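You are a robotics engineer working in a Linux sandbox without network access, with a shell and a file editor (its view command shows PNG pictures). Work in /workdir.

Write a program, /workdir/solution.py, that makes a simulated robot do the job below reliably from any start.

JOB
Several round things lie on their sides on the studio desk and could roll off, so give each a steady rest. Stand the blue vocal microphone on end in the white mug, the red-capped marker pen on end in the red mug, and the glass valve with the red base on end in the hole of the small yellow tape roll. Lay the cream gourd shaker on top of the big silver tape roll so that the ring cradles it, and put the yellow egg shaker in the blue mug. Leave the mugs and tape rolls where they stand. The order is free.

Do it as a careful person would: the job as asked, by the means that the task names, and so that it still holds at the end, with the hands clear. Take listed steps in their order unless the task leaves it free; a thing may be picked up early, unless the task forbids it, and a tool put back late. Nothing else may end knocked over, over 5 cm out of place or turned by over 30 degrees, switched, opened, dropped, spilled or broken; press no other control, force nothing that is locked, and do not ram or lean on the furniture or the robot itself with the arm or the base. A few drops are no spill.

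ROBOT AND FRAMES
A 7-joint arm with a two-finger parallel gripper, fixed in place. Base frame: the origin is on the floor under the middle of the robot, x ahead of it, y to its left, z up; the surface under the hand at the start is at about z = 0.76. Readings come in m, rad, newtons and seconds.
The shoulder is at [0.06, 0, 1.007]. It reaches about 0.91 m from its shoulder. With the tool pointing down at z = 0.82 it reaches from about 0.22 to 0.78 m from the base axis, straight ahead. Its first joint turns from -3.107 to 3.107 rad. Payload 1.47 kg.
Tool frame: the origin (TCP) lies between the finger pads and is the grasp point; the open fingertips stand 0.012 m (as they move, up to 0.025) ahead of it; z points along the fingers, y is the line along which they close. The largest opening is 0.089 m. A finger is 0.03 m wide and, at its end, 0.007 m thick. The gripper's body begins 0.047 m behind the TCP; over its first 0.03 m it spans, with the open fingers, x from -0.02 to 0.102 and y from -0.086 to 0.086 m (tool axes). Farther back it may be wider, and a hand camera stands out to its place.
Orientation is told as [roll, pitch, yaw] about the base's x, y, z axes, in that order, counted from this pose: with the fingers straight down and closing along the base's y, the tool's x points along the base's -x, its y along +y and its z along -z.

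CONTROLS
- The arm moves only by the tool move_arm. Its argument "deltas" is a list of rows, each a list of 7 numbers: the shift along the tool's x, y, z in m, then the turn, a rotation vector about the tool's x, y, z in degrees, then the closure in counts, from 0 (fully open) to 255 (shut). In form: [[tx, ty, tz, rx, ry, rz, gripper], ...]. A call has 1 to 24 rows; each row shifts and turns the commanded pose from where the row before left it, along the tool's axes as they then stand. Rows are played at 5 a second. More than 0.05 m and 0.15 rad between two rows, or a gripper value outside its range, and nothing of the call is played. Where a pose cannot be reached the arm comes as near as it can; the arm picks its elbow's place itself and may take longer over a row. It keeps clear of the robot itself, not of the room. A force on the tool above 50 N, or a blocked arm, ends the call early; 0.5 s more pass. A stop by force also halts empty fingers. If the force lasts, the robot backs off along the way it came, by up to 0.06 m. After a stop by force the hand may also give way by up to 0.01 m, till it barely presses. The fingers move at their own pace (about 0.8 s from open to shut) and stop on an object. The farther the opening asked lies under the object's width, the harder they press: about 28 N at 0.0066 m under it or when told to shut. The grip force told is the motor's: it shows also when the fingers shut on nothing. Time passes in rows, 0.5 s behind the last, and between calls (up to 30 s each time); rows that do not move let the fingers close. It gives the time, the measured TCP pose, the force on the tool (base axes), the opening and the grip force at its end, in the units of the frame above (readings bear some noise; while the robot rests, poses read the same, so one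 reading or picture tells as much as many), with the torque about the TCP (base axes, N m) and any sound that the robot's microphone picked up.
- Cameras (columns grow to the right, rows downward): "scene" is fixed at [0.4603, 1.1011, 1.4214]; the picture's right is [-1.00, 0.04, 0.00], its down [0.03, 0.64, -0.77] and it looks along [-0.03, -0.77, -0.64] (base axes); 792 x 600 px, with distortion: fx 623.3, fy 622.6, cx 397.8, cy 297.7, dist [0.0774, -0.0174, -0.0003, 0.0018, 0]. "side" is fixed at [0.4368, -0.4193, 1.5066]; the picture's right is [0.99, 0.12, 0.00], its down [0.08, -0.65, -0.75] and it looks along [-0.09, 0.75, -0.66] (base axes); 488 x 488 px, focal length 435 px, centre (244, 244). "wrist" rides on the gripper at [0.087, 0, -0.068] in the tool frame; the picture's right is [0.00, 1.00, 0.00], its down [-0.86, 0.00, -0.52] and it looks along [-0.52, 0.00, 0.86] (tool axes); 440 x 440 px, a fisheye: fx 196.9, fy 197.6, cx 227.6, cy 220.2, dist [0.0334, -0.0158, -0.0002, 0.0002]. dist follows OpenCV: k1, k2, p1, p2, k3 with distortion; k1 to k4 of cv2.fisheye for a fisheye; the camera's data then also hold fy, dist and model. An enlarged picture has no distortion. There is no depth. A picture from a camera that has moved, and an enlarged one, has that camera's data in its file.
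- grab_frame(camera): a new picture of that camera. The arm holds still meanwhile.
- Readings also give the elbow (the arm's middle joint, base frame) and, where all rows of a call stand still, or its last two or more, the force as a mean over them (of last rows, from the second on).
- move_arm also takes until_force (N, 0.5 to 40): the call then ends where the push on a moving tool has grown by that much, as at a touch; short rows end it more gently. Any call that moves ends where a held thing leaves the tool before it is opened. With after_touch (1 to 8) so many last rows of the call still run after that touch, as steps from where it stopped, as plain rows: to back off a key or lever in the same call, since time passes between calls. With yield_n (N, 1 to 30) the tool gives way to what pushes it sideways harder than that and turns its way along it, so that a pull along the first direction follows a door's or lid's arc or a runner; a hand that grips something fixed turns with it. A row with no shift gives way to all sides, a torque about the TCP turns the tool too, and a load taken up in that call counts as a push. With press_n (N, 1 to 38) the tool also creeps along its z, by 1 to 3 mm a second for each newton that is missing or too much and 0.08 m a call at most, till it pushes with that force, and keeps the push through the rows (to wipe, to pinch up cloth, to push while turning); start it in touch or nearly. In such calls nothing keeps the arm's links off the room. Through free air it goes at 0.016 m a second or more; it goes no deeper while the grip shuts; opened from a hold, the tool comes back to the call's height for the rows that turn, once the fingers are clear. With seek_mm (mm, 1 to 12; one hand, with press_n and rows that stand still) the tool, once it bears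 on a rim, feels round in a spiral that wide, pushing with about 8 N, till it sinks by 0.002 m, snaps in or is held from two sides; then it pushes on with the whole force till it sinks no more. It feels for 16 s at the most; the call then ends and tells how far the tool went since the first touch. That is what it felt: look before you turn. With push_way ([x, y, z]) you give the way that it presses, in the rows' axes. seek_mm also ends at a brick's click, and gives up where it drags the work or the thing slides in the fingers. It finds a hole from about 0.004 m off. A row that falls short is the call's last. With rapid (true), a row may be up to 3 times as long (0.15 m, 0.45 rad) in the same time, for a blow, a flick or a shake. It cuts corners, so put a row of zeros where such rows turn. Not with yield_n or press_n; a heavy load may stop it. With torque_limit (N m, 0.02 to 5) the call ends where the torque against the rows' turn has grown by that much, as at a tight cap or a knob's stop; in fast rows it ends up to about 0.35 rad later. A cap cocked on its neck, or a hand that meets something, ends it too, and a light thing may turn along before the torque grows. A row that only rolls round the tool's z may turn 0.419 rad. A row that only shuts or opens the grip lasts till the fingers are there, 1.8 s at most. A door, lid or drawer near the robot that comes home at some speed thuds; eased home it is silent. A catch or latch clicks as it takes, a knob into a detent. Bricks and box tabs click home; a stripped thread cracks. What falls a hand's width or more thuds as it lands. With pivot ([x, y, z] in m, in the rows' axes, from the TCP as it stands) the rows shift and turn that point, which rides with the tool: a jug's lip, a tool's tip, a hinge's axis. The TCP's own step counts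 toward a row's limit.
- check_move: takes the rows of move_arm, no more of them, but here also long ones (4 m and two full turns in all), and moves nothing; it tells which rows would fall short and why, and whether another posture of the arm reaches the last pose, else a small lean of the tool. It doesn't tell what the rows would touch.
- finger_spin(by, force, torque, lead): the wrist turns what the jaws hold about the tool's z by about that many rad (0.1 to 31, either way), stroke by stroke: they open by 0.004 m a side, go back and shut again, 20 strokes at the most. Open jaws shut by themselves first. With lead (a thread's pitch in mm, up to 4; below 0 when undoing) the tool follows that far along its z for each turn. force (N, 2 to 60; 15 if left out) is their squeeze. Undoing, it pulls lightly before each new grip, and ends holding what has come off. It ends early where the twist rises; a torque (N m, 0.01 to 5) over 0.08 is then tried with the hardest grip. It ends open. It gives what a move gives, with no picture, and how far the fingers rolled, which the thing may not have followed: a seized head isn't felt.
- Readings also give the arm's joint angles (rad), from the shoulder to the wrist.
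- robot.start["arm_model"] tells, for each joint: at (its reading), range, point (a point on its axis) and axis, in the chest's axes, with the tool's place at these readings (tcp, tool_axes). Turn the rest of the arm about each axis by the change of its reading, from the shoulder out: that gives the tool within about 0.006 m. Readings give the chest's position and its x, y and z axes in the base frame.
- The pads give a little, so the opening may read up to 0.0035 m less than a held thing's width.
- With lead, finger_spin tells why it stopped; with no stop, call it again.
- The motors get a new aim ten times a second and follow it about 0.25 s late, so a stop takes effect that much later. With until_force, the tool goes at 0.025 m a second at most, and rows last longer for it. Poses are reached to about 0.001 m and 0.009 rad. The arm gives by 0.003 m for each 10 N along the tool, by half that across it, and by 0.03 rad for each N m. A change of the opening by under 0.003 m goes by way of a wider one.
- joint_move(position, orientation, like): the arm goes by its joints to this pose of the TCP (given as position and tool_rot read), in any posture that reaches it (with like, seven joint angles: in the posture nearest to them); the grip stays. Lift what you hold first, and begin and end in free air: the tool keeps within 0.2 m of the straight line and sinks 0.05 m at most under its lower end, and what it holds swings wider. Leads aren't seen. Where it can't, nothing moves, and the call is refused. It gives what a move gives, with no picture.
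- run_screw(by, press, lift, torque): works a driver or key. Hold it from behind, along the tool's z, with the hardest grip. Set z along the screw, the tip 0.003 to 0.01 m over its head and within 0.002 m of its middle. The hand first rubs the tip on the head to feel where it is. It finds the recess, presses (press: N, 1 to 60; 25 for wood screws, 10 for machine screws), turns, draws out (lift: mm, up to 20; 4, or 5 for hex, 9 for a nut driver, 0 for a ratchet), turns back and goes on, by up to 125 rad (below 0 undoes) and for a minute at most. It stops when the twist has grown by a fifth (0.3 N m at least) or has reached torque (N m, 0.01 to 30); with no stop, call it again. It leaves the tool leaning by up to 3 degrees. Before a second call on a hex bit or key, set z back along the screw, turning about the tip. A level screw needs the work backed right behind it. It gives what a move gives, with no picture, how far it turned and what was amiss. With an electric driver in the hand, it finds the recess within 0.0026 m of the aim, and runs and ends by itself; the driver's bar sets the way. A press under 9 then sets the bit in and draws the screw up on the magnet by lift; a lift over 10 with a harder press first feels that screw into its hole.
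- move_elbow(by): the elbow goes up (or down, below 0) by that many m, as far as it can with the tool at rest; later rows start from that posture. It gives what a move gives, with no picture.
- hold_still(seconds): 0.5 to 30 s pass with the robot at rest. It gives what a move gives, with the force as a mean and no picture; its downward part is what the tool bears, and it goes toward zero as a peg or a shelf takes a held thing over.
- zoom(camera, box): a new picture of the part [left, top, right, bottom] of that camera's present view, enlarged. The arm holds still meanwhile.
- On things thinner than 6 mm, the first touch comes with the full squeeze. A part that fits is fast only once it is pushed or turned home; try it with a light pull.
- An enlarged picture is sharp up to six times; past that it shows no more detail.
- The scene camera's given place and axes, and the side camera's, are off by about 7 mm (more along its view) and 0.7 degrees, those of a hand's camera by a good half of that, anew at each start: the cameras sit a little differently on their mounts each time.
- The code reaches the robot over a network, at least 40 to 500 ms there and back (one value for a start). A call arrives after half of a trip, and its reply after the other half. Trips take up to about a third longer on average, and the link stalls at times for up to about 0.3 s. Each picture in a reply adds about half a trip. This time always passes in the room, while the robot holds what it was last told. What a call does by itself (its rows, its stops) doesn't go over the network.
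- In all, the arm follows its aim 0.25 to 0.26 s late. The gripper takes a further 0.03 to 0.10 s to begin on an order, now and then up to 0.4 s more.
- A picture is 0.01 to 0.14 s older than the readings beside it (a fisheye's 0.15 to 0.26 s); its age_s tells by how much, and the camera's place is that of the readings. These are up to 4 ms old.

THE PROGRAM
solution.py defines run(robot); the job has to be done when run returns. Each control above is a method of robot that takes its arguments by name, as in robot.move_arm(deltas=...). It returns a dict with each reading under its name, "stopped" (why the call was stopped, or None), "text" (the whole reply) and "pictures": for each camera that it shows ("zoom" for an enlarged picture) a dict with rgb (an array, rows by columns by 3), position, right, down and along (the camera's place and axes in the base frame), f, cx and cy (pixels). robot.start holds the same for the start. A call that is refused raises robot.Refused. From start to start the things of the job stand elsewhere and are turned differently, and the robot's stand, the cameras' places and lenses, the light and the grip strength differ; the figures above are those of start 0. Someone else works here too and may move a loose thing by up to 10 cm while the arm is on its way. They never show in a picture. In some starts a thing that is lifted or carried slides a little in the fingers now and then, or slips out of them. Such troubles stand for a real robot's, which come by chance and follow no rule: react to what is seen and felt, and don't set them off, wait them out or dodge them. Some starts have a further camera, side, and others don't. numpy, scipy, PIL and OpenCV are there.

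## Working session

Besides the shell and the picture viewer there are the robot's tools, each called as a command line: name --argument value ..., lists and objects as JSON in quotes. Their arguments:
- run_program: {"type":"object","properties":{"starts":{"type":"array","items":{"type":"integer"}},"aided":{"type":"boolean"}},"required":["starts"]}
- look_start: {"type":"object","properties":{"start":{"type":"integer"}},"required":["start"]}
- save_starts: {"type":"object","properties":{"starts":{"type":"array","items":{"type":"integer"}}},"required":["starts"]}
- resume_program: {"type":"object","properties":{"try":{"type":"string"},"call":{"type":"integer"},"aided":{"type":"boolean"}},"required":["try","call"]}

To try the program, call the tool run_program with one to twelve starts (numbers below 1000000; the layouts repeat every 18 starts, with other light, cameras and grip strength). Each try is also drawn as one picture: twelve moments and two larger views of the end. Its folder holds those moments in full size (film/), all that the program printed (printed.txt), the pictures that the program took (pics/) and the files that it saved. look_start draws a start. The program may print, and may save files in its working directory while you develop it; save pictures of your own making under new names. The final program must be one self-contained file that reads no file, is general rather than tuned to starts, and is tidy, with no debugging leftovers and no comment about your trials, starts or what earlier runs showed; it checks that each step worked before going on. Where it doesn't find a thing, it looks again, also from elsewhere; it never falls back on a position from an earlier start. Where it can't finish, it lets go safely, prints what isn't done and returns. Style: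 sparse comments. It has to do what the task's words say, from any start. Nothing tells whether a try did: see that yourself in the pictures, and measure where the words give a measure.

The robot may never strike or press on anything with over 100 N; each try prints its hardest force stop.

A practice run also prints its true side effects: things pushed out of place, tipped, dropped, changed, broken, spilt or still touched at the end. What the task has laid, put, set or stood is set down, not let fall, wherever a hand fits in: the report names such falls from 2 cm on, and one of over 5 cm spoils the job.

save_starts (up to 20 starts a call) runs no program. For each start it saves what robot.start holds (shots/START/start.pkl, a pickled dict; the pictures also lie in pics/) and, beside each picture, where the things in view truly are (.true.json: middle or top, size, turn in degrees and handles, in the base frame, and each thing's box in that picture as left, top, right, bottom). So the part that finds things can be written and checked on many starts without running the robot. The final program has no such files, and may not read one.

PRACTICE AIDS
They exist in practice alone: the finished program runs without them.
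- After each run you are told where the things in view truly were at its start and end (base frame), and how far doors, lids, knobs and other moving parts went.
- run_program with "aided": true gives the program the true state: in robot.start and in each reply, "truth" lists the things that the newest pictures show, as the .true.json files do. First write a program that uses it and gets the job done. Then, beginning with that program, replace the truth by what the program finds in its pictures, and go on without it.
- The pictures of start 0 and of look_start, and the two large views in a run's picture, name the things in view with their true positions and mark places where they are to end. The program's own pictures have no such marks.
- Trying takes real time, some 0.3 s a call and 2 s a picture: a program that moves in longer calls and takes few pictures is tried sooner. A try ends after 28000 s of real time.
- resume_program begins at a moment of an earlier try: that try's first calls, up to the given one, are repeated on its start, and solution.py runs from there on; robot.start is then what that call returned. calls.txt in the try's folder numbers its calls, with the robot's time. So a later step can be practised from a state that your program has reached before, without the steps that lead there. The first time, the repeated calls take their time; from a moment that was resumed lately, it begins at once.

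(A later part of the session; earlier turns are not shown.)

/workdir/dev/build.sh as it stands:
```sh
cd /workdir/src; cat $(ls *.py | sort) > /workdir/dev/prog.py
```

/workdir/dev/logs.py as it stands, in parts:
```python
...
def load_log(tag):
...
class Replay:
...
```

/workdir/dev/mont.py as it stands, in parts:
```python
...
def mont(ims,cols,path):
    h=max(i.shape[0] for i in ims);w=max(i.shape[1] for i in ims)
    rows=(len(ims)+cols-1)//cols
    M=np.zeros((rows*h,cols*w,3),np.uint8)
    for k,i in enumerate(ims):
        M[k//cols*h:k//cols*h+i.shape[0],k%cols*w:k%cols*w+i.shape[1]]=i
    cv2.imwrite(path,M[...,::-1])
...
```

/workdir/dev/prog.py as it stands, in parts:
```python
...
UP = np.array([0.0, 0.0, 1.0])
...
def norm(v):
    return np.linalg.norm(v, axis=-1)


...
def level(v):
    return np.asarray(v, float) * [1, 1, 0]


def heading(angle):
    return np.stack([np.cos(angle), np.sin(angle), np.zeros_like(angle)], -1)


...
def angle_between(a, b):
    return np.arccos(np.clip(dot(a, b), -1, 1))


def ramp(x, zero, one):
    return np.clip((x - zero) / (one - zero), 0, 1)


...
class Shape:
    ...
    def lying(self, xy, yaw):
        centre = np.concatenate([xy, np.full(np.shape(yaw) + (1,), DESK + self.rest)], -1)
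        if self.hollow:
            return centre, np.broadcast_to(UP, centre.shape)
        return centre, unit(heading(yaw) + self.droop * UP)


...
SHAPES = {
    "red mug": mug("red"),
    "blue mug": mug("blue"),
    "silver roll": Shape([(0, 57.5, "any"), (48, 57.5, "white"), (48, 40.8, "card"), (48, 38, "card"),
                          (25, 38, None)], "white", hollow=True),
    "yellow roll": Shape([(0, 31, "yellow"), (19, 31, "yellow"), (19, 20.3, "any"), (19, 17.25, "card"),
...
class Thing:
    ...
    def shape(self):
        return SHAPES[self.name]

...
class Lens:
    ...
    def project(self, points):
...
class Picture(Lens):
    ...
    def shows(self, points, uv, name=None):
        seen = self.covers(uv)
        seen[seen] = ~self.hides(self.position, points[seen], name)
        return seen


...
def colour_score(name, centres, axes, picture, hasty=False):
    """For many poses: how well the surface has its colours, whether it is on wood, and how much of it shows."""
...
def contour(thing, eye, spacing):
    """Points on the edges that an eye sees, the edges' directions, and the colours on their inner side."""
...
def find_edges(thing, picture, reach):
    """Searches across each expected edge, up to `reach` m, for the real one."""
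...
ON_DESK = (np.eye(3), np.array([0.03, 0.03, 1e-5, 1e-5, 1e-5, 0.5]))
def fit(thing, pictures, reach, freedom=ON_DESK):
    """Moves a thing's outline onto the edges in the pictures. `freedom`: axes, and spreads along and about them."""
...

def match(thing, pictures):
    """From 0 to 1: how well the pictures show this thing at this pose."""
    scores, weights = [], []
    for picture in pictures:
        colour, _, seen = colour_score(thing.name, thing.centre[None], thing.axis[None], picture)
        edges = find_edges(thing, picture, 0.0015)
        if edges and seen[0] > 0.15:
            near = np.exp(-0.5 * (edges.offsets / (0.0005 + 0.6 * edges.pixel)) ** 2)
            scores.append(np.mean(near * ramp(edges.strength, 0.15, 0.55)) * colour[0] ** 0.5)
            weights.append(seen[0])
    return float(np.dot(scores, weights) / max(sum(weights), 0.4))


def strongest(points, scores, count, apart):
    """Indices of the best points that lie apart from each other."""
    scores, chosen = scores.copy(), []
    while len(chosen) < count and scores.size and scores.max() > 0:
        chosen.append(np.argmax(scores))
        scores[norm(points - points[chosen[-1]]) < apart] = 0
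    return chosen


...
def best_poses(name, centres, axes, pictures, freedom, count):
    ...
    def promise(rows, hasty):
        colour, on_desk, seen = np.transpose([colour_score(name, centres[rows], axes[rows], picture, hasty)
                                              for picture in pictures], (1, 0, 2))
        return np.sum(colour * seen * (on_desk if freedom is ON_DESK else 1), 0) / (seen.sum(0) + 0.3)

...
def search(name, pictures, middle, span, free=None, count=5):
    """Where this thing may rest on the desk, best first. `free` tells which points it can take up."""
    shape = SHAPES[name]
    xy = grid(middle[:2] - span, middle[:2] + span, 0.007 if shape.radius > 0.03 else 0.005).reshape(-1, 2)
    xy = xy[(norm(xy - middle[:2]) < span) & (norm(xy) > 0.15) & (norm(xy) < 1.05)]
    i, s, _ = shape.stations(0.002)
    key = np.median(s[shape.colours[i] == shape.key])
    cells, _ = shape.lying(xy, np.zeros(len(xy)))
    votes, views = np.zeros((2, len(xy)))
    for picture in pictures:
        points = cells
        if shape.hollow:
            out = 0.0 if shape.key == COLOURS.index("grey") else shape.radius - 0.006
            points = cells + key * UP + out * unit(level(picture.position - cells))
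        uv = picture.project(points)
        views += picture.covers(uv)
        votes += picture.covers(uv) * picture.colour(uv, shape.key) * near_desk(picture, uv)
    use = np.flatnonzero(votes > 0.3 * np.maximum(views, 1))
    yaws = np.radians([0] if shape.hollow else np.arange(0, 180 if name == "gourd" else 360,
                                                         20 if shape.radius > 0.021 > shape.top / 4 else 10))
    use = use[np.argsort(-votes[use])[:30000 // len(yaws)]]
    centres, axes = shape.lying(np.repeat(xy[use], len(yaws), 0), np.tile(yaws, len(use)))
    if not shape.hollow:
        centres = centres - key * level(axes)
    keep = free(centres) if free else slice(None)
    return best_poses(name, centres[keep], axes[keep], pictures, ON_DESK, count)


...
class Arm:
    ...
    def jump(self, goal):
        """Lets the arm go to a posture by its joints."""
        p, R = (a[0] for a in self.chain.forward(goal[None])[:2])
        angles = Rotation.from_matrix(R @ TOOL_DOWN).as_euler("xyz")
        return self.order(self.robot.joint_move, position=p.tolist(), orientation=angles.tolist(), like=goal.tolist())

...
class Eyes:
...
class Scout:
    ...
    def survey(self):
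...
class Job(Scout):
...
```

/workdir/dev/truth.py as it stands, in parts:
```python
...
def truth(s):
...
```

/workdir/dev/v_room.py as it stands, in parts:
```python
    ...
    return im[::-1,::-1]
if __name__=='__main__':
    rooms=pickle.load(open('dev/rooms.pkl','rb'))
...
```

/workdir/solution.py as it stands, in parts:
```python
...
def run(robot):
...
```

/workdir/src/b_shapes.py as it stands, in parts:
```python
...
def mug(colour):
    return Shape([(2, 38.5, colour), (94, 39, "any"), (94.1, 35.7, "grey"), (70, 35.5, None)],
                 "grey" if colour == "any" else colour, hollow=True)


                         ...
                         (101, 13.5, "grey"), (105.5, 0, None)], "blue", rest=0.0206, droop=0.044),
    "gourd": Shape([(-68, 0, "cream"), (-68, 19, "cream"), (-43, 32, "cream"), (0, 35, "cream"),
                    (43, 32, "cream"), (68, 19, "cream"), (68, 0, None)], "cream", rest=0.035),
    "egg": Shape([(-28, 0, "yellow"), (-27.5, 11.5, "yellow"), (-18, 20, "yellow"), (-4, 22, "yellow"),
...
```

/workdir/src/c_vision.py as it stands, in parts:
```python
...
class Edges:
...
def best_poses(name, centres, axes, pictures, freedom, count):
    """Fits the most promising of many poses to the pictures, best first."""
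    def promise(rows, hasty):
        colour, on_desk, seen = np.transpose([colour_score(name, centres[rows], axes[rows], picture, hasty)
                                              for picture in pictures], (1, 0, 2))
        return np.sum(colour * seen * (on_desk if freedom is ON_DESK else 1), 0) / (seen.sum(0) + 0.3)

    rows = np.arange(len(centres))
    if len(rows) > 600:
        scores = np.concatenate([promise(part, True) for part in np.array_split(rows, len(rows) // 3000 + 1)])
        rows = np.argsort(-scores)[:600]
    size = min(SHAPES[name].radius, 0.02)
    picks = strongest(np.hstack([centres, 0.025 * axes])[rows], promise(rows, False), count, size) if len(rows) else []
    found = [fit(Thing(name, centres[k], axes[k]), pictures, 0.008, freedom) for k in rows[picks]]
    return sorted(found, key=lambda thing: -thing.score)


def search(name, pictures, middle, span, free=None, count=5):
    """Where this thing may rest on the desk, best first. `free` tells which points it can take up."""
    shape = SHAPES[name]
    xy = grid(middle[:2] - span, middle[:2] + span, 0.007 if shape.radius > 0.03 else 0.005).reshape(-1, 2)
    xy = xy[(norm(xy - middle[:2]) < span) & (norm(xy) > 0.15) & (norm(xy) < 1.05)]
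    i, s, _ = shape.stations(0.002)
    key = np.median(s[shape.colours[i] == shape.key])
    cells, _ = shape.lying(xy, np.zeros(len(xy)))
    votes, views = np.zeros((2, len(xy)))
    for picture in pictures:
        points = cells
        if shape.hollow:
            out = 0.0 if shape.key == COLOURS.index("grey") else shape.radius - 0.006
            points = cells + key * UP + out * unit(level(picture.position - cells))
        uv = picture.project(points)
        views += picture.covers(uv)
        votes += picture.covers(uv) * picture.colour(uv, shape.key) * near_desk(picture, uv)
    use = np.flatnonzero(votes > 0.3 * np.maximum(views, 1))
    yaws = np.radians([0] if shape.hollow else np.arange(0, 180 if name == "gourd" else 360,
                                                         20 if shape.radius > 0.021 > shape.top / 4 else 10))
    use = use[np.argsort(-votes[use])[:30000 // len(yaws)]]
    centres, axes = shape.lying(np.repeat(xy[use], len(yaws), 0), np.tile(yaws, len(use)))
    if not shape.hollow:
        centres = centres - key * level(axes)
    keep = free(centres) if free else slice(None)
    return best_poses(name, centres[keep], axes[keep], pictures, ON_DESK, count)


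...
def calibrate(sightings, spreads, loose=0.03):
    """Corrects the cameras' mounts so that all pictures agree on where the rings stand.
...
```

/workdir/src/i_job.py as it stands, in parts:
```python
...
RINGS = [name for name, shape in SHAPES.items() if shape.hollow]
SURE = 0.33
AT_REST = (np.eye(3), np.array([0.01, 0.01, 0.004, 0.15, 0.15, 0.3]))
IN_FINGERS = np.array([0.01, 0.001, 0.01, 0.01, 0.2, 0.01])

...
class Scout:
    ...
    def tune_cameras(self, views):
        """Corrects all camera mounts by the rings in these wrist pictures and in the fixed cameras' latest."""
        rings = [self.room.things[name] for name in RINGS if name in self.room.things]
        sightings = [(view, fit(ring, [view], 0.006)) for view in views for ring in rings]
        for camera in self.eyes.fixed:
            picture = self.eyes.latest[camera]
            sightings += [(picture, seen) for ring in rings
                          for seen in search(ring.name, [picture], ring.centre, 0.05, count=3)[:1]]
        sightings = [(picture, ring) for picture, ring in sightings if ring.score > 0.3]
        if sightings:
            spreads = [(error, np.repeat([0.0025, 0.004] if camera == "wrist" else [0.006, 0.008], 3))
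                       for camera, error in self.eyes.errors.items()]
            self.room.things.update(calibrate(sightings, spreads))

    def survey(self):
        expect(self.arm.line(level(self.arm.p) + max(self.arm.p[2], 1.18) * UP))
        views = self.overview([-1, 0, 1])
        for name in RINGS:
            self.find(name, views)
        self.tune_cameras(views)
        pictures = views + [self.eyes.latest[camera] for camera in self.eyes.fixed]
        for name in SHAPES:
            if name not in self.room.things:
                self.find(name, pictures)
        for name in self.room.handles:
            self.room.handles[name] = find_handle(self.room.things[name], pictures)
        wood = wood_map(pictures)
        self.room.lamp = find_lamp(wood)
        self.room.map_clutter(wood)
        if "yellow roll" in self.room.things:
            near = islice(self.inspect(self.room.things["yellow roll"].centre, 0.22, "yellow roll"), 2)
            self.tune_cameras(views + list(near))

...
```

View /workdir/v/a.png

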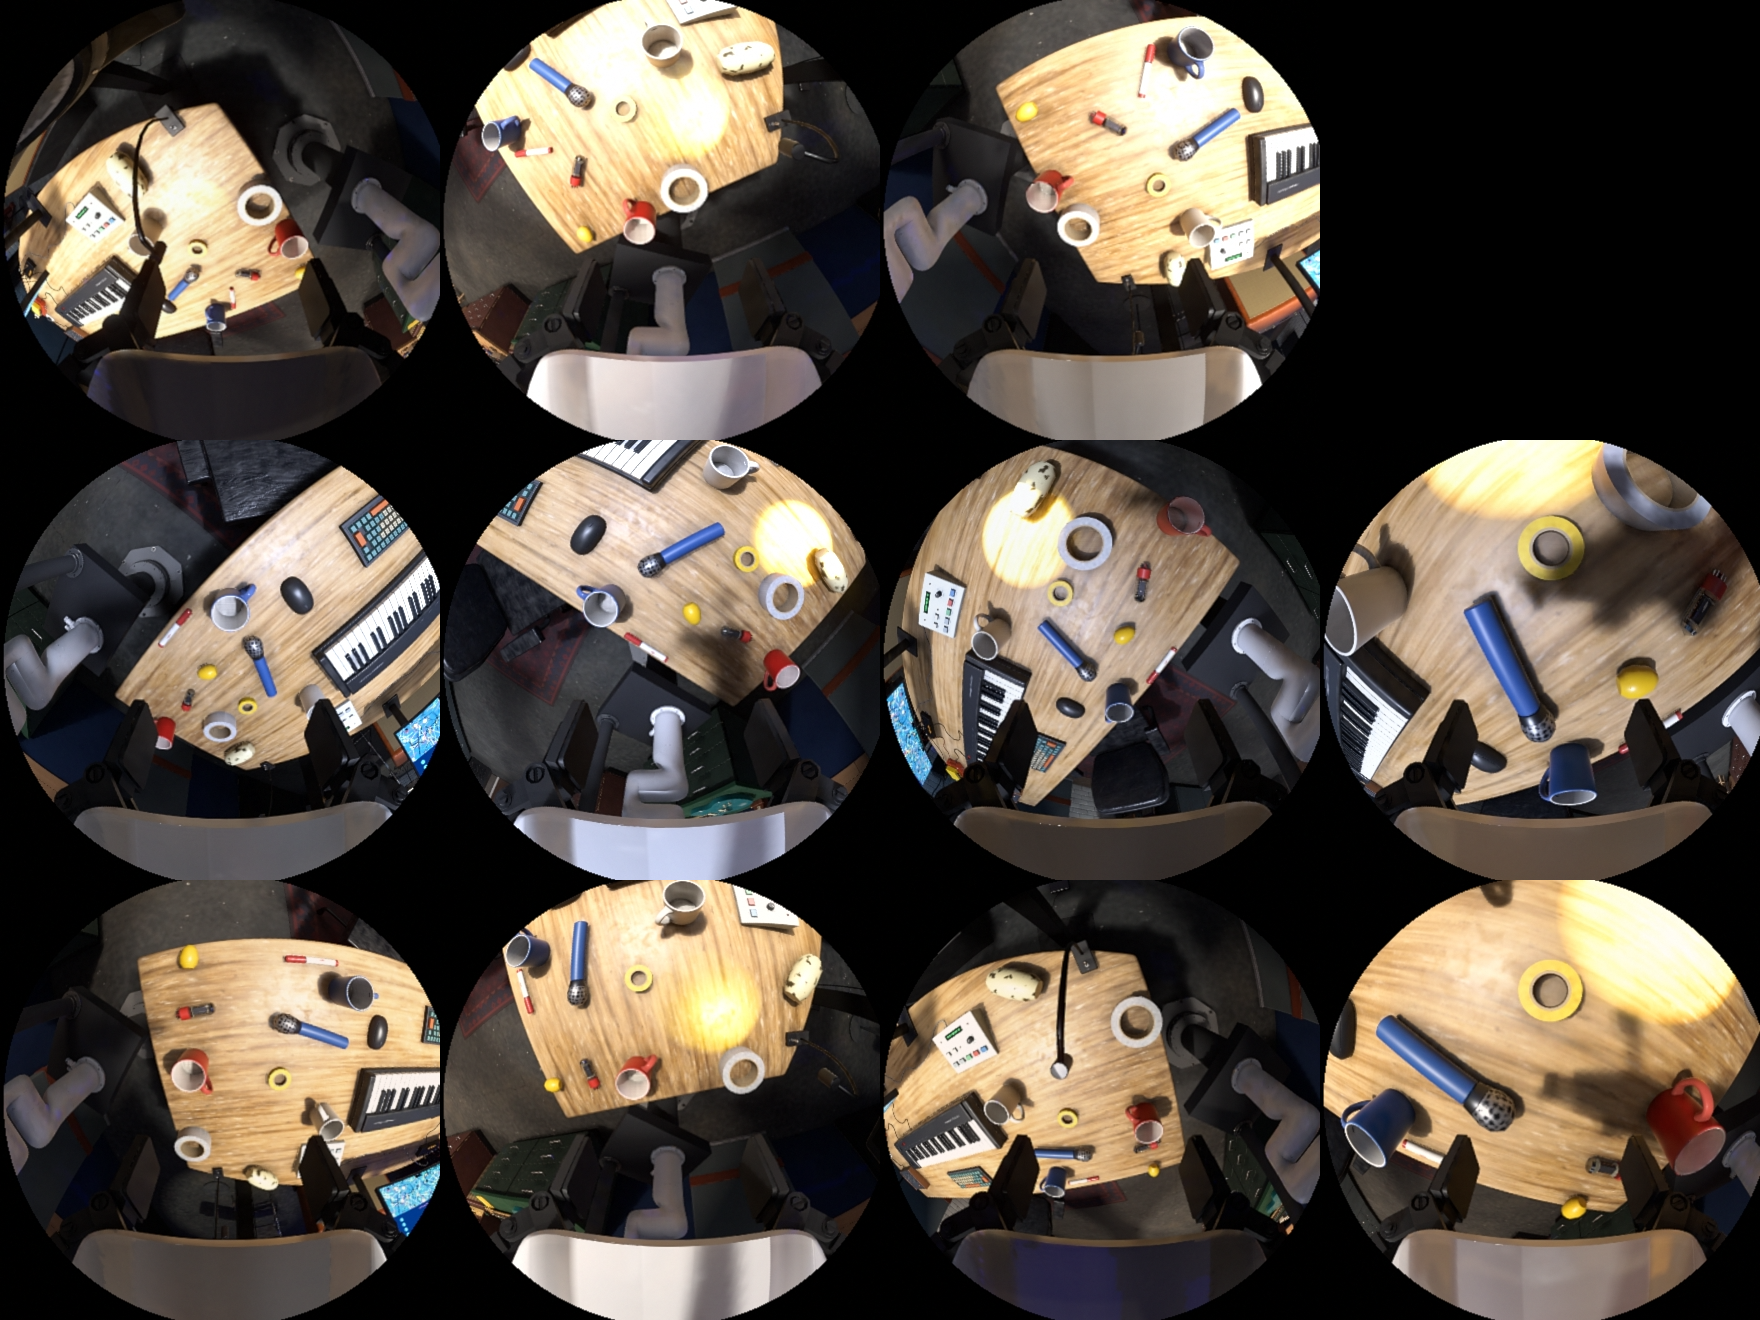

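```bash
cd /workdir; export OPENBLAS_NUM_THREADS=1; python3 - <<'E'
f='src/c_vision.py'; s=open(f).read()
a=s.index("def match("); b=s.index("def strongest(")
s=s[:a]+'''def best_views(scores, seen):
    """The mean score of the two best views, in rows; glare or shade may spoil the others."""
    order = np.argsort(-scores, 0)
    scores, seen = np.take_along_axis(scores, order, 0), np.take_along_axis(seen, order, 0)
    weight = seen * (0.1 + np.clip((2 - np.cumsum(seen, 0)) / (seen + 1e-9) + 1, 0, 1))
    return np.sum(weight * scores, 0) / np.maximum(weight.sum(0), min(0.4 * len(seen), 2))


def match(thing, pictures):
    """From 0 to 1: how well the pictures show this thing at this pose."""
    scores, weights = np.zeros((2, len(pictures)))
    for k, picture in enumerate(pictures):
        colour, _, seen = colour_score(thing.name, thing.centre[None], thing.axis[None], picture)
        edges = find_edges(thing, picture, 0.0015)
        if edges and seen[0] > 0.15:
            near = np.exp(-0.5 * (edges.offsets / (0.0005 + 0.6 * edges.pixel)) ** 2)
            scores[k], weights[k] = np.mean(near * ramp(edges.strength, 0.15, 0.55)) * colour[0] ** 0.5, seen[0]
    return float(best_views(scores, weights))


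'''+s[b:]
s=s.replace("return np.sum(colour * seen * (on_desk if freedom is ON_DESK else 1), 0) / (seen.sum(0) + 0.3)","return best_views(colour * (on_desk if freedom is ON_DESK else 1), seen)")
s=s.replace("use = np.flatnonzero(votes > 0.3 * np.maximum(views, 1))","use = np.flatnonzero(votes > 0.28 * np.maximum(views, 1))")
open(f,'w').write(s)
E
sh dev/build.sh
cat > dev/t_survey.py <<'E'
import sys,time; sys.path.insert(0,'/workdir/dev')
from prog import *; import prog; from logs import *; from truth import convert,truth
def true_things(s):
    T=truth(s%18); return {n:Thing(n,*SHAPES[n].lying(c[:2],np.array(np.arctan2(u[1],u[0])))) for n,(c,u,y) in T.items()},T
def replay_survey(tag,verbose=True):
    L=load_log(tag); s=int(tag.split('start')[1]); TT,T=true_things(s)
    rob=Replay(L); job=Job(rob); job.planner.route=lambda a,b,*k:[b]
    def jump(g):
        while rob.i+1<len(L) and L[rob.i+1][0]=='joint_move': job.arm.order(rob.joint_move)
    job.arm.jump=jump
    of=job.find
    def find(name,pictures,*a):
        t=time.time(); r=of(name,pictures,*a); t=time.time()-t
        tf=fit(TT[name],pictures,0.004); th=job.room.things.get(name)
        e=th and 1000*norm(level(th.centre-TT[name].centre))
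        if verbose and (not r or e>6 or th.score<0.42 or t>4):
            print(f'  {name:12s} n{len(pictures)} found {r} sc {th.score if th else 0:.2f} err {e or 0:.0f} truefit {tf.score:.2f}',[round(match(tf,[p]),2) for p in pictures],f'{t:.1f}s')
        return r
    job.find=find
    t=time.time()
    try: job.survey()
    except End as e: print('end',e)
    print(tag,f'{time.time()-t:.0f}s',' '.join(f"{n[:5]} {th.score:.2f}/{1000*norm(level(th.centre-TT[n].centre)):.1f}" for n,th in job.room.things.items()),'| handles',[round(np.degrees(angle_between(h,heading(np.radians(T[m][2]))))) for m,h in job.room.handles.items()])
    return job
if __name__=='__main__':
    for tag in sys.argv[1:]: replay_survey(tag)
E
python3 dev/t_survey.py 012_start3 012_start4 > /tmp/a.txt & python3 dev/t_survey.py 012_start11; wait; cat /tmp/a.txt
```

```text
  blue mug     n3 found False sc 0.00 err 0 truefit 0.28 [0.1, 0.15, 0.43] 0.9s
  microphone   n5 found True sc 0.65 err 1 truefit 0.65 [0.68, 0.64, 0.49, 0.66, 0.5] 4.3s
012_start11 36s red m 0.64/0.6 silve 0.74/1.2 yello 0.74/0.9 white 0.72/0.7 blue  0.50/2.0 micro 0.65/1.0 gourd 0.54/4.2 egg 0.87/2.3 pen 0.76/3.3 valve 0.53/1.0 | handles [2, 2, 0]
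  blue mug     n3 found True sc 0.35 err 9 truefit 0.32 [0.33, 0.32, 0.08] 0.9s
  yellow roll  n3 found False sc 0.00 err 0 truefit 0.06 [0.04, 0.04, 0.09] 0.7s
  white mug    n3 found False sc 0.00 err 0 truefit 0.37 [0.27, 0.4, 0.35] 1.8s
  microphone   n5 found True sc 0.62 err 4 truefit 0.62 [0.42, 0.65, 0.53, 0.64, 0.38] 4.6s
  gourd        n5 found True sc 0.36 err 4 truefit 0.45 [0.22, 0.46, 0.42, 0.46, 0.44] 3.9s
end 11 hold_still
012_start3 35s red m 0.62/1.9 blue  0.40/5.6 silve 0.51/0.6 yello 0.61/0.9 white 0.63/1.9 micro 0.62/3.8 gourd 0.36/3.7 egg 0.75/2.8 pen 0.59/2.4 valve 0.49/0.4 | handles [1, 1, 92]
  red mug      n3 found True sc 0.60 err 7 truefit 0.59 [0.62, 0.59, 0.52] 0.9s
  blue mug     n3 found True sc 0.37 err 6 truefit 0.33 [0.22, 0.22, 0.46] 0.9s
  white mug    n3 found False sc 0.00 err 0 truefit 0.48 [0.0, 0.0, 0.52] 0.9s
  white mug    n5 found False sc 0.00 err 0 truefit 0.67 [0.0, 0.0, 0.46, 0.7, 0.66] 1.4s
  microphone   n5 found True sc 0.72 err 1 truefit 0.72 [0.74, 0.72, 0.6, 0.6, 0.69] 4.3s
  gourd        n5 found True sc 0.46 err 9 truefit 0.42 [0.3, 0.44, 0.4, 0.35, 0.41] 2.4s
012_start4 30s red m 0.63/3.7 blue  0.57/3.0 silve 0.48/1.4 yello 0.53/0.9 micro 0.72/1.2 gourd 0.46/8.6 egg 0.86/1.1 pen 0.68/3.4 valve 0.65/3.7 | handles [3, 0]
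```

```bash
cd /workdir; export OPENBLAS_NUM_THREADS=1; cat > dev/draw.py <<'E'
import sys; sys.path.insert(0,'/workdir/dev')
from prog import *
def overlay(pic,things,size=300,rad=None,reach=0.0015,label=None):
    th=things[0]; uv=pic.project(th.centre+(0.5*th.shape.top*UP if th.shape.hollow else 0)); rad=rad or max(th.shape.top,th.shape.radius)*(0.9 if th.shape.hollow and th.shape.top>.06 else 1.35)
    h=pic.focal[0]*rad/norm(th.centre-pic.position); k=size/(2*h)
    M=np.array([[k,0,size/2-k*uv[0]],[0,k,size/2-k*uv[1]]]); im=cv2.warpAffine(pic.rgb.clip(0,255).astype(np.uint8),M,(size,size),flags=cv2.INTER_CUBIC)
    for t,col in zip(things,[(0,255,0),(255,0,255),(0,255,255)]):
        P=contour(t,pic.position,0.004)[0]; u=pic.project(P); ok=pic.shows(P,u,t.name)
        for q in u[ok]*k+M[:,2]: cv2.circle(im,tuple(np.round(q).astype(int)),1,col,-1)
    cv2.putText(im,label or ' '.join(f'{match(t,[pic]):.2f}' for t in things),(3,15),0,0.5,(0,255,255),1)
    return im
E
cat > /tmp/d.py <<'E'
import sys; sys.path.insert(0,'/workdir/dev')
from t_survey import *; from draw import overlay; from mont import mont
pics=[]
od=Eyes.develop
def dev(s,c,d): p=od(s,c,d); pics.append(p); return p
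Eyes.develop=dev
job=replay_survey('012_start11',False); TT,_=true_things(11); job.room.things.update(TT)
ims=[overlay(p,[TT[n]],260) for n in ('blue mug','red mug','white mug','gourd') for p in [pics[0]]+pics[3:8]]
mont(ims,6,'v/a.png')
E
python3 /tmp/d.py
```

```text
012_start11 33s red m 0.64/0.6 silve 0.74/1.2 yello 0.74/0.9 white 0.72/0.7 blue  0.50/2.0 micro 0.65/1.0 gourd 0.54/4.2 egg 0.87/2.3 pen 0.76/3.3 valve 0.53/1.0 | handles [2, 2, 0]
```

View /workdir/v/a.png

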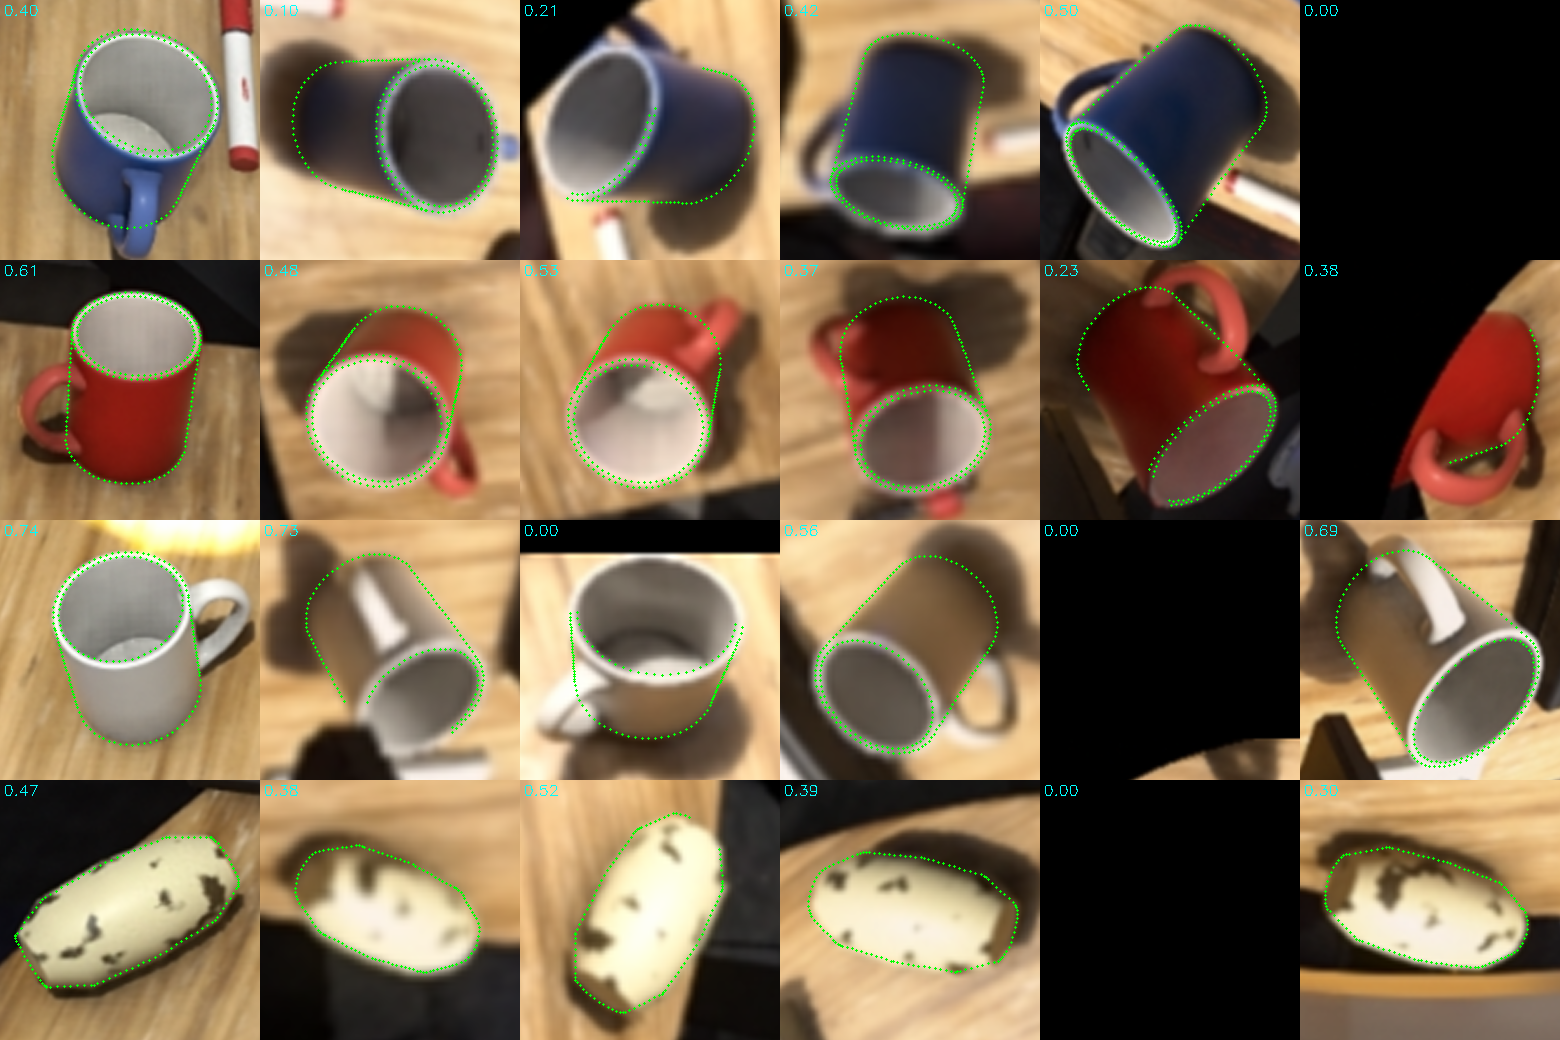

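```bash
cd /workdir; export OPENBLAS_NUM_THREADS=1; python3 - <<'E'
f='src/c_vision.py'; s=open(f).read()
s=s.replace('''        rows = np.argsort(-scores)[:600]
    size = min(SHAPES[name].radius, 0.02)
    picks = strongest(np.hstack([centres, 0.025 * axes])[rows], promise(rows, False), count, size) if len(rows) else []
''','''        rows = np.array(strongest(places, scores, 400, 0.4 * size), int)
    picks = strongest(places[rows], promise(rows, False), count, size) if len(rows) else []
''')
s=s.replace('''    rows = np.arange(len(centres))
    if len(rows) > 600:''','''    rows, places = np.arange(len(centres)), np.hstack([centres, 0.025 * axes])
    size = min(SHAPES[name].radius, 0.02)
    if len(rows) > 600:''')
s=s.replace("def search(name, pictures, middle, span, free=None, count=5):","def search(name, pictures, middle, span, free=None):")
s=s.replace("pictures, ON_DESK, count)\n","pictures, ON_DESK, int(3 + 12 * span))\n")
open(f,'w').write(s)
f='src/b_shapes.py'; s=open(f).read()
s=s.replace('''(94, 39, "any"), (94.1''','''(94, 39, "white" if colour == "any" else "any"), (94.1''')
s=s.replace('''(-43, 32, "cream"), (0, 35, "cream"),
                    (43, 32, "cream"), (68, 19, "cream")''','''(-46, 30.5, "cream"), (-20, 34.3, "cream"),
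                    (20, 34.3, "cream"), (46, 30.5, "cream"), (68, 19, "any")''').replace('(-68, 0, "cream")','(-68, 0, "any")')
open(f,'w').write(s)
f='src/i_job.py'; s=open(f).read()
s=s.replace(", 0.05, count=3)[:1]",", 0.05)[:1]")
s=s.replace('''        for name in SHAPES:
            if name not in self.room.things:
                self.find(name, pictures)
''','''        for name in SHAPES:
            self.find(name, pictures)
''')
s=s.replace('''np.repeat([0.0025, 0.004] if camera == "wrist" else [0.006, 0.008], 3))''','''MOUNT_ERROR * (0.55 if camera == "wrist" else 1))''')
s=s.replace("SURE = 0.33\n","SURE = 0.33\nMOUNT_ERROR = np.array([0.004, 0.004, 0.009, 0.007, 0.007, 0.007])\n")
open(f,'w').write(s)
E
sh dev/build.sh
cat > /tmp/d.py <<'E'
import sys; sys.path.insert(0,'/workdir/dev')
from t_survey import *
for tag in sys.argv[1:]:
    pics=[]
    od=Eyes.develop
    def dev(s,c,d): p=od(s,c,d); pics.append(p); return p
    Eyes.develop=dev
    job=replay_survey(tag); Eyes.develop=od; TT,_=true_things(int(tag.split('start')[1]))
    print('  est ',{c:np.round(e*1000,1).tolist() for c,e in job.eyes.errors.items()})
    S=[(p,fit(TT[n],[p],0.004)) for p in pics for n in RINGS]; S=[(p,r) for p,r in S if r.score>.3]
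    S+=[(pics[0],TT[n]) for n in RINGS]
    calibrate(S,[(e,MOUNT_ERROR) for e in job.eyes.errors.values()],1e-4)
    print('  true',{c:np.round(e*1000,1).tolist() for c,e in job.eyes.errors.items()})
    print('  ',[(n[:5],np.round(1000*(fit(TT[n],pics,0.004).centre-TT[n].centre)[:2],1).tolist()) for n in TT])
E
python3 /tmp/d.py 012_start3 012_start4 > /tmp/a.txt & python3 /tmp/d.py 012_start11; wait; cat /tmp/a.txt
```

```text
  blue mug     n3 found False sc 0.00 err 0 truefit 0.28 [0.1, 0.15, 0.43] 2.2s
  silver roll  n5 found True sc 0.74 err 1 truefit 0.74 [0.73, 0.73, 0.65, 0.75, 0.73] 5.3s
  white mug    n5 found True sc 0.70 err 0 truefit 0.70 [0.57, 0.2, 0.55, 0.8, 0.62] 6.1s
  microphone   n5 found True sc 0.67 err 1 truefit 0.67 [0.67, 0.65, 0.48, 0.69, 0.58] 6.9s
  gourd        n5 found True sc 0.61 err 3 truefit 0.61 [0.59, 0.68, 0.33, 0.54, 0.54] 6.8s
  egg          n5 found True sc 0.86 err 1 truefit 0.84 [0.82, 0.88, 0.72, 0.81, 0.75] 4.1s
  pen          n5 found True sc 0.79 err 3 truefit 0.79 [0.81, 0.55, 0.41, 0.84, 0.74] 6.5s
  valve        n5 found True sc 0.55 err 1 truefit 0.54 [0.39, 0.29, 0.34, 0.75, 0.4] 6.1s
012_start11 80s red m 0.65/0.7 silve 0.74/1.2 yello 0.74/0.9 white 0.65/1.0 blue  0.51/1.5 micro 0.67/1.4 gourd 0.61/3.2 egg 0.86/1.5 pen 0.79/3.4 valve 0.55/0.7 | handles [2, 2, 0]
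  est  {'scene': [2.9, -0.9, 5.6, -1.5, 7.0, -1.3], 'wrist': [-1.3, 1.4, 1.2, 1.5, -1.7, -1.8], 'side': [-1.6, 0.4, -5.5, 0.5, -4.8, -3.0]}
  true {'scene': [3.6, -2.5, 5.6, -2.5, 6.1, -0.6], 'wrist': [-1.2, 2.1, 0.8, 2.6, -2.5, -1.0], 'side': [-2.5, 1.1, -5.5, 1.0, -3.2, -3.4]}
   [('gourd', [1.3, -3.9]), ('silve', [-0.2, 0.6]), ('egg', [-0.5, 2.0]), ('pen', [2.2, 0.2]), ('micro', [-1.2, -0.8]), ('valve', [-0.5, -0.1]), ('yello', [0.3, 0.5]), ('blue ', [0.2, 0.5]), ('red m', [0.0, -1.2]), ('white', [-0.4, 0.2])]
  blue mug     n3 found True sc 0.35 err 9 truefit 0.32 [0.33, 0.32, 0.08] 1.8s
  yellow roll  n3 found False sc 0.00 err 0 truefit 0.06 [0.04, 0.04, 0.09] 1.6s
  white mug    n3 found True sc 0.35 err 282 truefit 0.32 [0.2, 0.41, 0.23] 3.9s
  red mug      n5 found True sc 0.62 err 2 truefit 0.62 [0.4, 0.52, 0.49, 0.68, 0.6] 4.4s
  blue mug     n5 found True sc 0.49 err 5 truefit 0.49 [0.4, 0.4, 0.08, 0.62, 0.36] 4.3s
  silver roll  n5 found True sc 0.66 err 1 truefit 0.66 [0.55, 0.59, 0.62, 0.73, 0.52] 5.3s
  white mug    n5 found True sc 0.61 err 1 truefit 0.61 [0.24, 0.37, 0.53, 0.67, 0.61] 5.7s
  microphone   n5 found True sc 0.62 err 3 truefit 0.62 [0.42, 0.67, 0.5, 0.63, 0.39] 7.8s
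  gourd        n5 found True sc 0.48 err 0 truefit 0.48 [0.21, 0.47, 0.47, 0.49, 0.5] 6.5s
  pen          n5 found True sc 0.59 err 2 truefit 0.59 [0.47, 0.62, 0.55, 0.13, 0.62] 6.4s
  valve        n5 found True sc 0.49 err 1 truefit 0.49 [0.25, 0.21, 0.38, 0.6, 0.43] 5.4s
end 11 hold_still
012_start3 73s red m 0.62/1.8 blue  0.49/4.8 silve 0.66/0.6 white 0.61/1.1 yello 0.61/0.3 micro 0.62/3.5 gourd 0.48/0.5 egg 0.76/2.1 pen 0.59/1.8 valve 0.49/1.1 | handles [1, 1, 97]
  est  {'scene': [-3.2, -1.8, -10.9, 5.7, -11.8, 3.7], 'wrist': [-2.4, -0.4, -1.3, 0.9, -4.0, 1.4], 'side': [0.9, -0.2, 0.7, 1.6, 0.8, -1.8]}
  true {'scene': [-2.9, -0.3, -11.2, 7.0, -11.7, 5.5], 'wrist': [-2.7, -0.6, -3.7, 0.8, -4.2, 4.1], 'side': [0.4, -0.6, -4.4, 1.0, 1.0, -2.1]}
   [('gourd', [1.2, 0.3]), ('silve', [0.3, 0.2]), ('egg', [0.2, -0.9]), ('pen', [-0.1, -0.4]), ('micro', [-1.4, -2.3]), ('valve', [-1.0, 1.8]), ('yello', [-0.2, 0.3]), ('blue ', [-1.8, -3.0]), ('red m', [0.4, -1.0]), ('white', [0.0, -0.6])]
  red mug      n3 found True sc 0.60 err 7 truefit 0.59 [0.62, 0.59, 0.52] 2.1s
  blue mug     n3 found True sc 0.37 err 6 truefit 0.33 [0.22, 0.22, 0.46] 2.3s
  blue mug     n5 found True sc 0.49 err 2 truefit 0.48 [0.22, 0.24, 0.48, 0.5, 0.51] 4.0s
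  silver roll  n5 found True sc 0.50 err 1 truefit 0.50 [0.51, 0.54, 0.38, 0.48, 0.17] 5.2s
  microphone   n5 found True sc 0.79 err 2 truefit 0.79 [0.78, 0.84, 0.68, 0.6, 0.72] 6.5s
  gourd        n5 found False sc 0.00 err 0 truefit 0.49 [0.35, 0.55, 0.47, 0.41, 0.35] 5.6s
  pen          n5 found True sc 0.70 err 3 truefit 0.70 [0.73, 0.71, 0.64, 0.58, 0.45] 6.6s
  valve        n5 found True sc 0.64 err 3 truefit 0.64 [0.46, 0.52, 0.53, 0.71, 0.62] 5.0s
012_start4 69s red m 0.63/2.9 blue  0.57/3.2 silve 0.48/1.2 yello 0.53/0.9 white 0.59/0.8 micro 0.79/2.3 egg 0.87/0.3 pen 0.70/3.3 valve 0.64/2.7 | handles [3, 0, 8]
  est  {'scene': [-1.6, 0.3, -2.0, -5.7, -8.3, -9.3], 'wrist': [-2.5, 0.7, 7.5, 0.5, 2.6, 1.9], 'side': [-0.7, 1.1, -1.2, -6.3, -1.6, 6.2]}
  true {'scene': [-1.0, -1.3, -0.0, -8.2, -8.4, -14.0], 'wrist': [-2.2, -0.2, 8.2, -0.6, 3.7, 0.3], 'side': [-0.9, 1.3, 4.7, -7.0, -2.5, 6.6]}
   [('gourd', [1.0, 1.2]), ('silve', [-0.4, -0.1]), ('egg', [0.2, -0.4]), ('pen', [-2.2, -1.1]), ('micro', [-2.4, 1.1]), ('valve', [1.4, -0.7]), ('yello', [-0.6, -0.3]), ('blue ', [-1.2, -0.5]), ('red m', [0.1, -1.5]), ('white', [-0.1, -0.5])]
```

```bash
cd /workdir; export OPENBLAS_NUM_THREADS=1; cat > /tmp/d.py <<'E'
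import sys; sys.path.insert(0,'/workdir/dev')
from t_survey import *
import cProfile,pstats,prog
TT,_=true_things(4)
ob=prog.best_poses
def bp(name,centres,axes,pictures,freedom,count):
    r=ob(name,centres,axes,pictures,freedom,count)
    if name=='gourd':
        t=TT[name]; print(len(centres),norm(centres-t.centre).min(),[np.round(np.ravel(colour_score(name,t.centre[None],t.axis[None],p)),2).tolist() for p in pictures])
        for f in r: print(np.round(f.centre,3),round(f.score,2),[np.round(np.ravel(colour_score(name,f.centre[None],f.axis[None],p)),2).tolist() for p in pictures])
    return r
prog.best_poses=bp
cProfile.run("replay_survey('012_start4',False)",'/tmp/prof')
pstats.Stats('/tmp/prof').sort_stats('cumtime').print_stats(22)
E
python3 /tmp/d.py | cut -c1-190
```

```text
15075 0.0020000000000274243 [[0.68, 1.0, 1.0], [0.7, 1.0, 1.0], [0.76, 1.0, 0.97], [0.58, 1.0, 1.0], [0.46, 1.0, 1.0]]
[ 0.781 -0.009  0.795] 0.31 [[0.67, 1.0, 1.0], [0.74, 1.0, 1.0], [0.69, 1.0, 1.0], [0.52, 1.0, 1.0], [0.52, 1.0, 1.0]]
[ 0.786 -0.023  0.795] 0.31 [[0.73, 1.0, 1.0], [0.82, 1.0, 1.0], [0.78, 1.0, 0.97], [0.57, 1.0, 1.0], [0.5, 1.0, 1.0]]
[ 0.785 -0.041  0.795] 0.26 [[0.7, 1.0, 1.0], [0.68, 1.0, 1.0], [0.8, 1.0, 0.73], [0.41, 1.0, 1.0], [0.35, 1.0, 1.0]]
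[ 0.8   -0.027  0.795] 0.25 [[0.7, 1.0, 1.0], [0.52, 1.0, 1.0], [0.56, 1.0, 0.73], [0.34, 1.0, 1.0], [0.44, 1.0, 1.0]]
[ 0.775 -0.014  0.795] 0.22 [[0.56, 1.0, 1.0], [0.58, 1.0, 1.0], [0.45, 1.0, 0.91], [0.46, 1.0, 1.0], [0.42, 1.0, 1.0]]
[0.807 0.04  0.795] 0.2 [[0.31, 1.0, 1.0], [0.56, 1.0, 0.94], [0.69, 1.0, 1.0], [0.49, 1.0, 1.0], [0.41, 1.0, 1.0]]
[ 0.805 -0.002  0.795] 0.2 [[0.53, 1.0, 1.0], [0.63, 1.0, 1.0], [0.55, 1.0, 1.0], [0.53, 1.0, 1.0], [0.41, 1.0, 1.0]]
[0.796 0.025 0.795] 0.19 [[0.37, 1.0, 1.0], [0.58, 1.0, 1.0], [0.68, 1.0, 1.0], [0.41, 1.0, 1.0], [0.4, 1.0, 1.0]]
[0.816 0.067 0.795] 0.18 [[0.11, 1.0, 1.0], [0.4, 1.0, 1.0], [0.49, 1.0, 1.0], [0.59, 1.0, 1.0], [0.17, 1.0, 1.0]]
[0.782 0.024 0.795] 0.18 [[0.53, 1.0, 1.0], [0.48, 1.0, 1.0], [0.46, 1.0, 1.0], [0.37, 1.0, 1.0], [0.67, 1.0, 1.0]]
[0.814 0.105 0.795] 0.17 [[0.0, 1.0, 1.0], [0.52, 1.0, 1.0], [0.61, 1.0, 1.0], [0.42, 1.0, 1.0], [0.07, 1.0, 1.0]]
[ 0.799 -0.005  0.795] 0.17 [[0.58, 1.0, 1.0], [0.39, 1.0, 1.0], [0.48, 1.0, 0.77], [0.37, 1.0, 1.0], [0.45, 1.0, 1.0]]
[0.77  0.01  0.795] 0.17 [[0.61, 1.0, 1.0], [0.39, 1.0, 1.0], [0.43, 1.0, 1.0], [0.39, 1.0, 1.0], [0.56, 1.0, 1.0]]
[0.818 0.022 0.795] 0.16 [[0.38, 1.0, 1.0], [0.53, 1.0, 0.91], [0.51, 1.0, 1.0], [0.63, 1.0, 1.0], [0.43, 1.0, 1.0]]
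[ 0.794 -0.063  0.795] 0.16 [[0.58, 1.0, 1.0], [0.51, 1.0, 1.0], [0.8, 1.0, 0.55], [0.32, 1.0, 1.0], [0.26, 0.77, 1.0]]
012_start4 88s red m 0.63/2.9 blue  0.57/3.2 silve 0.48/1.2 yello 0.53/0.9 white 0.59/0.8 micro 0.79/2.3 egg 0.87/0.3 pen 0.70/3.3 valve 0.64/2.7 | handles [3, 0, 8]
Tue Dec 22 04:39:45 2026    /tmp/prof

         11258478 function calls (11258401 primitive calls) in 88.554 seconds

   Ordered by: cumulative time
   List reduced from 516 to 22 due to restriction <22>

   ncalls  tottime  percall  cumtime  percall filename:lineno(function)
        1    0.000    0.000   88.559   88.559 {built-in method builtins.exec}
        1    0.000    0.000   88.559   88.559 <string>:1(<module>)
        1    0.000    0.000   88.559   88.559 /workdir/dev/t_survey.py:5(replay_survey)
        1    0.000    0.000   88.160   88.160 /workdir/dev/prog.py:1255(survey)
       35    0.251    0.007   75.873    2.168 /workdir/dev/prog.py:438(search)
       15    0.001    0.000   75.803    5.054 /workdir/dev/t_survey.py:12(find)
       35    0.003    0.000   72.958    2.085 /tmp/d.py:6(bp)
       35    0.012    0.000   72.618    2.075 /workdir/dev/prog.py:421(best_poses)
       15    0.001    0.000   72.410    4.827 /workdir/dev/prog.py:1207(find)
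      342    0.285    0.001   62.316    0.182 /workdir/dev/prog.py:370(fit)
     8329    5.022    0.001   56.624    0.007 /workdir/dev/prog.py:316(find_edges)
     8994    0.089    0.000   47.482    0.005 /workdir/dev/prog.py:375(<genexpr>)
     9685    0.393    0.000   21.238    0.002 /workdir/dev/prog.py:221(shows)
     9685    0.332    0.000   19.597    0.002 /workdir/dev/prog.py:1108(hides)
     1556    2.184    0.001   18.413    0.012 /workdir/dev/prog.py:235(colour_score)
     8329    3.678    0.000   16.417    0.002 /workdir/dev/prog.py:272(contour)
       84    0.062    0.001   13.968    0.166 /workdir/dev/prog.py:423(promise)
   540591   12.890    0.000   12.890    0.000 {method 'reduce' of 'numpy.ufunc' objects}
      342    0.079    0.000   12.170    0.036 /workdir/dev/prog.py:396(match)
    19545    7.601    0.000   11.992    0.001 /workdir/dev/prog.py:162(project)
     9685    3.786    0.000    9.170    0.001 /workdir/dev/prog.py:700(hand_hides)
        2    0.001    0.001    8.812    4.406 /workdir/dev/prog.py:1241(tune_cameras)
```

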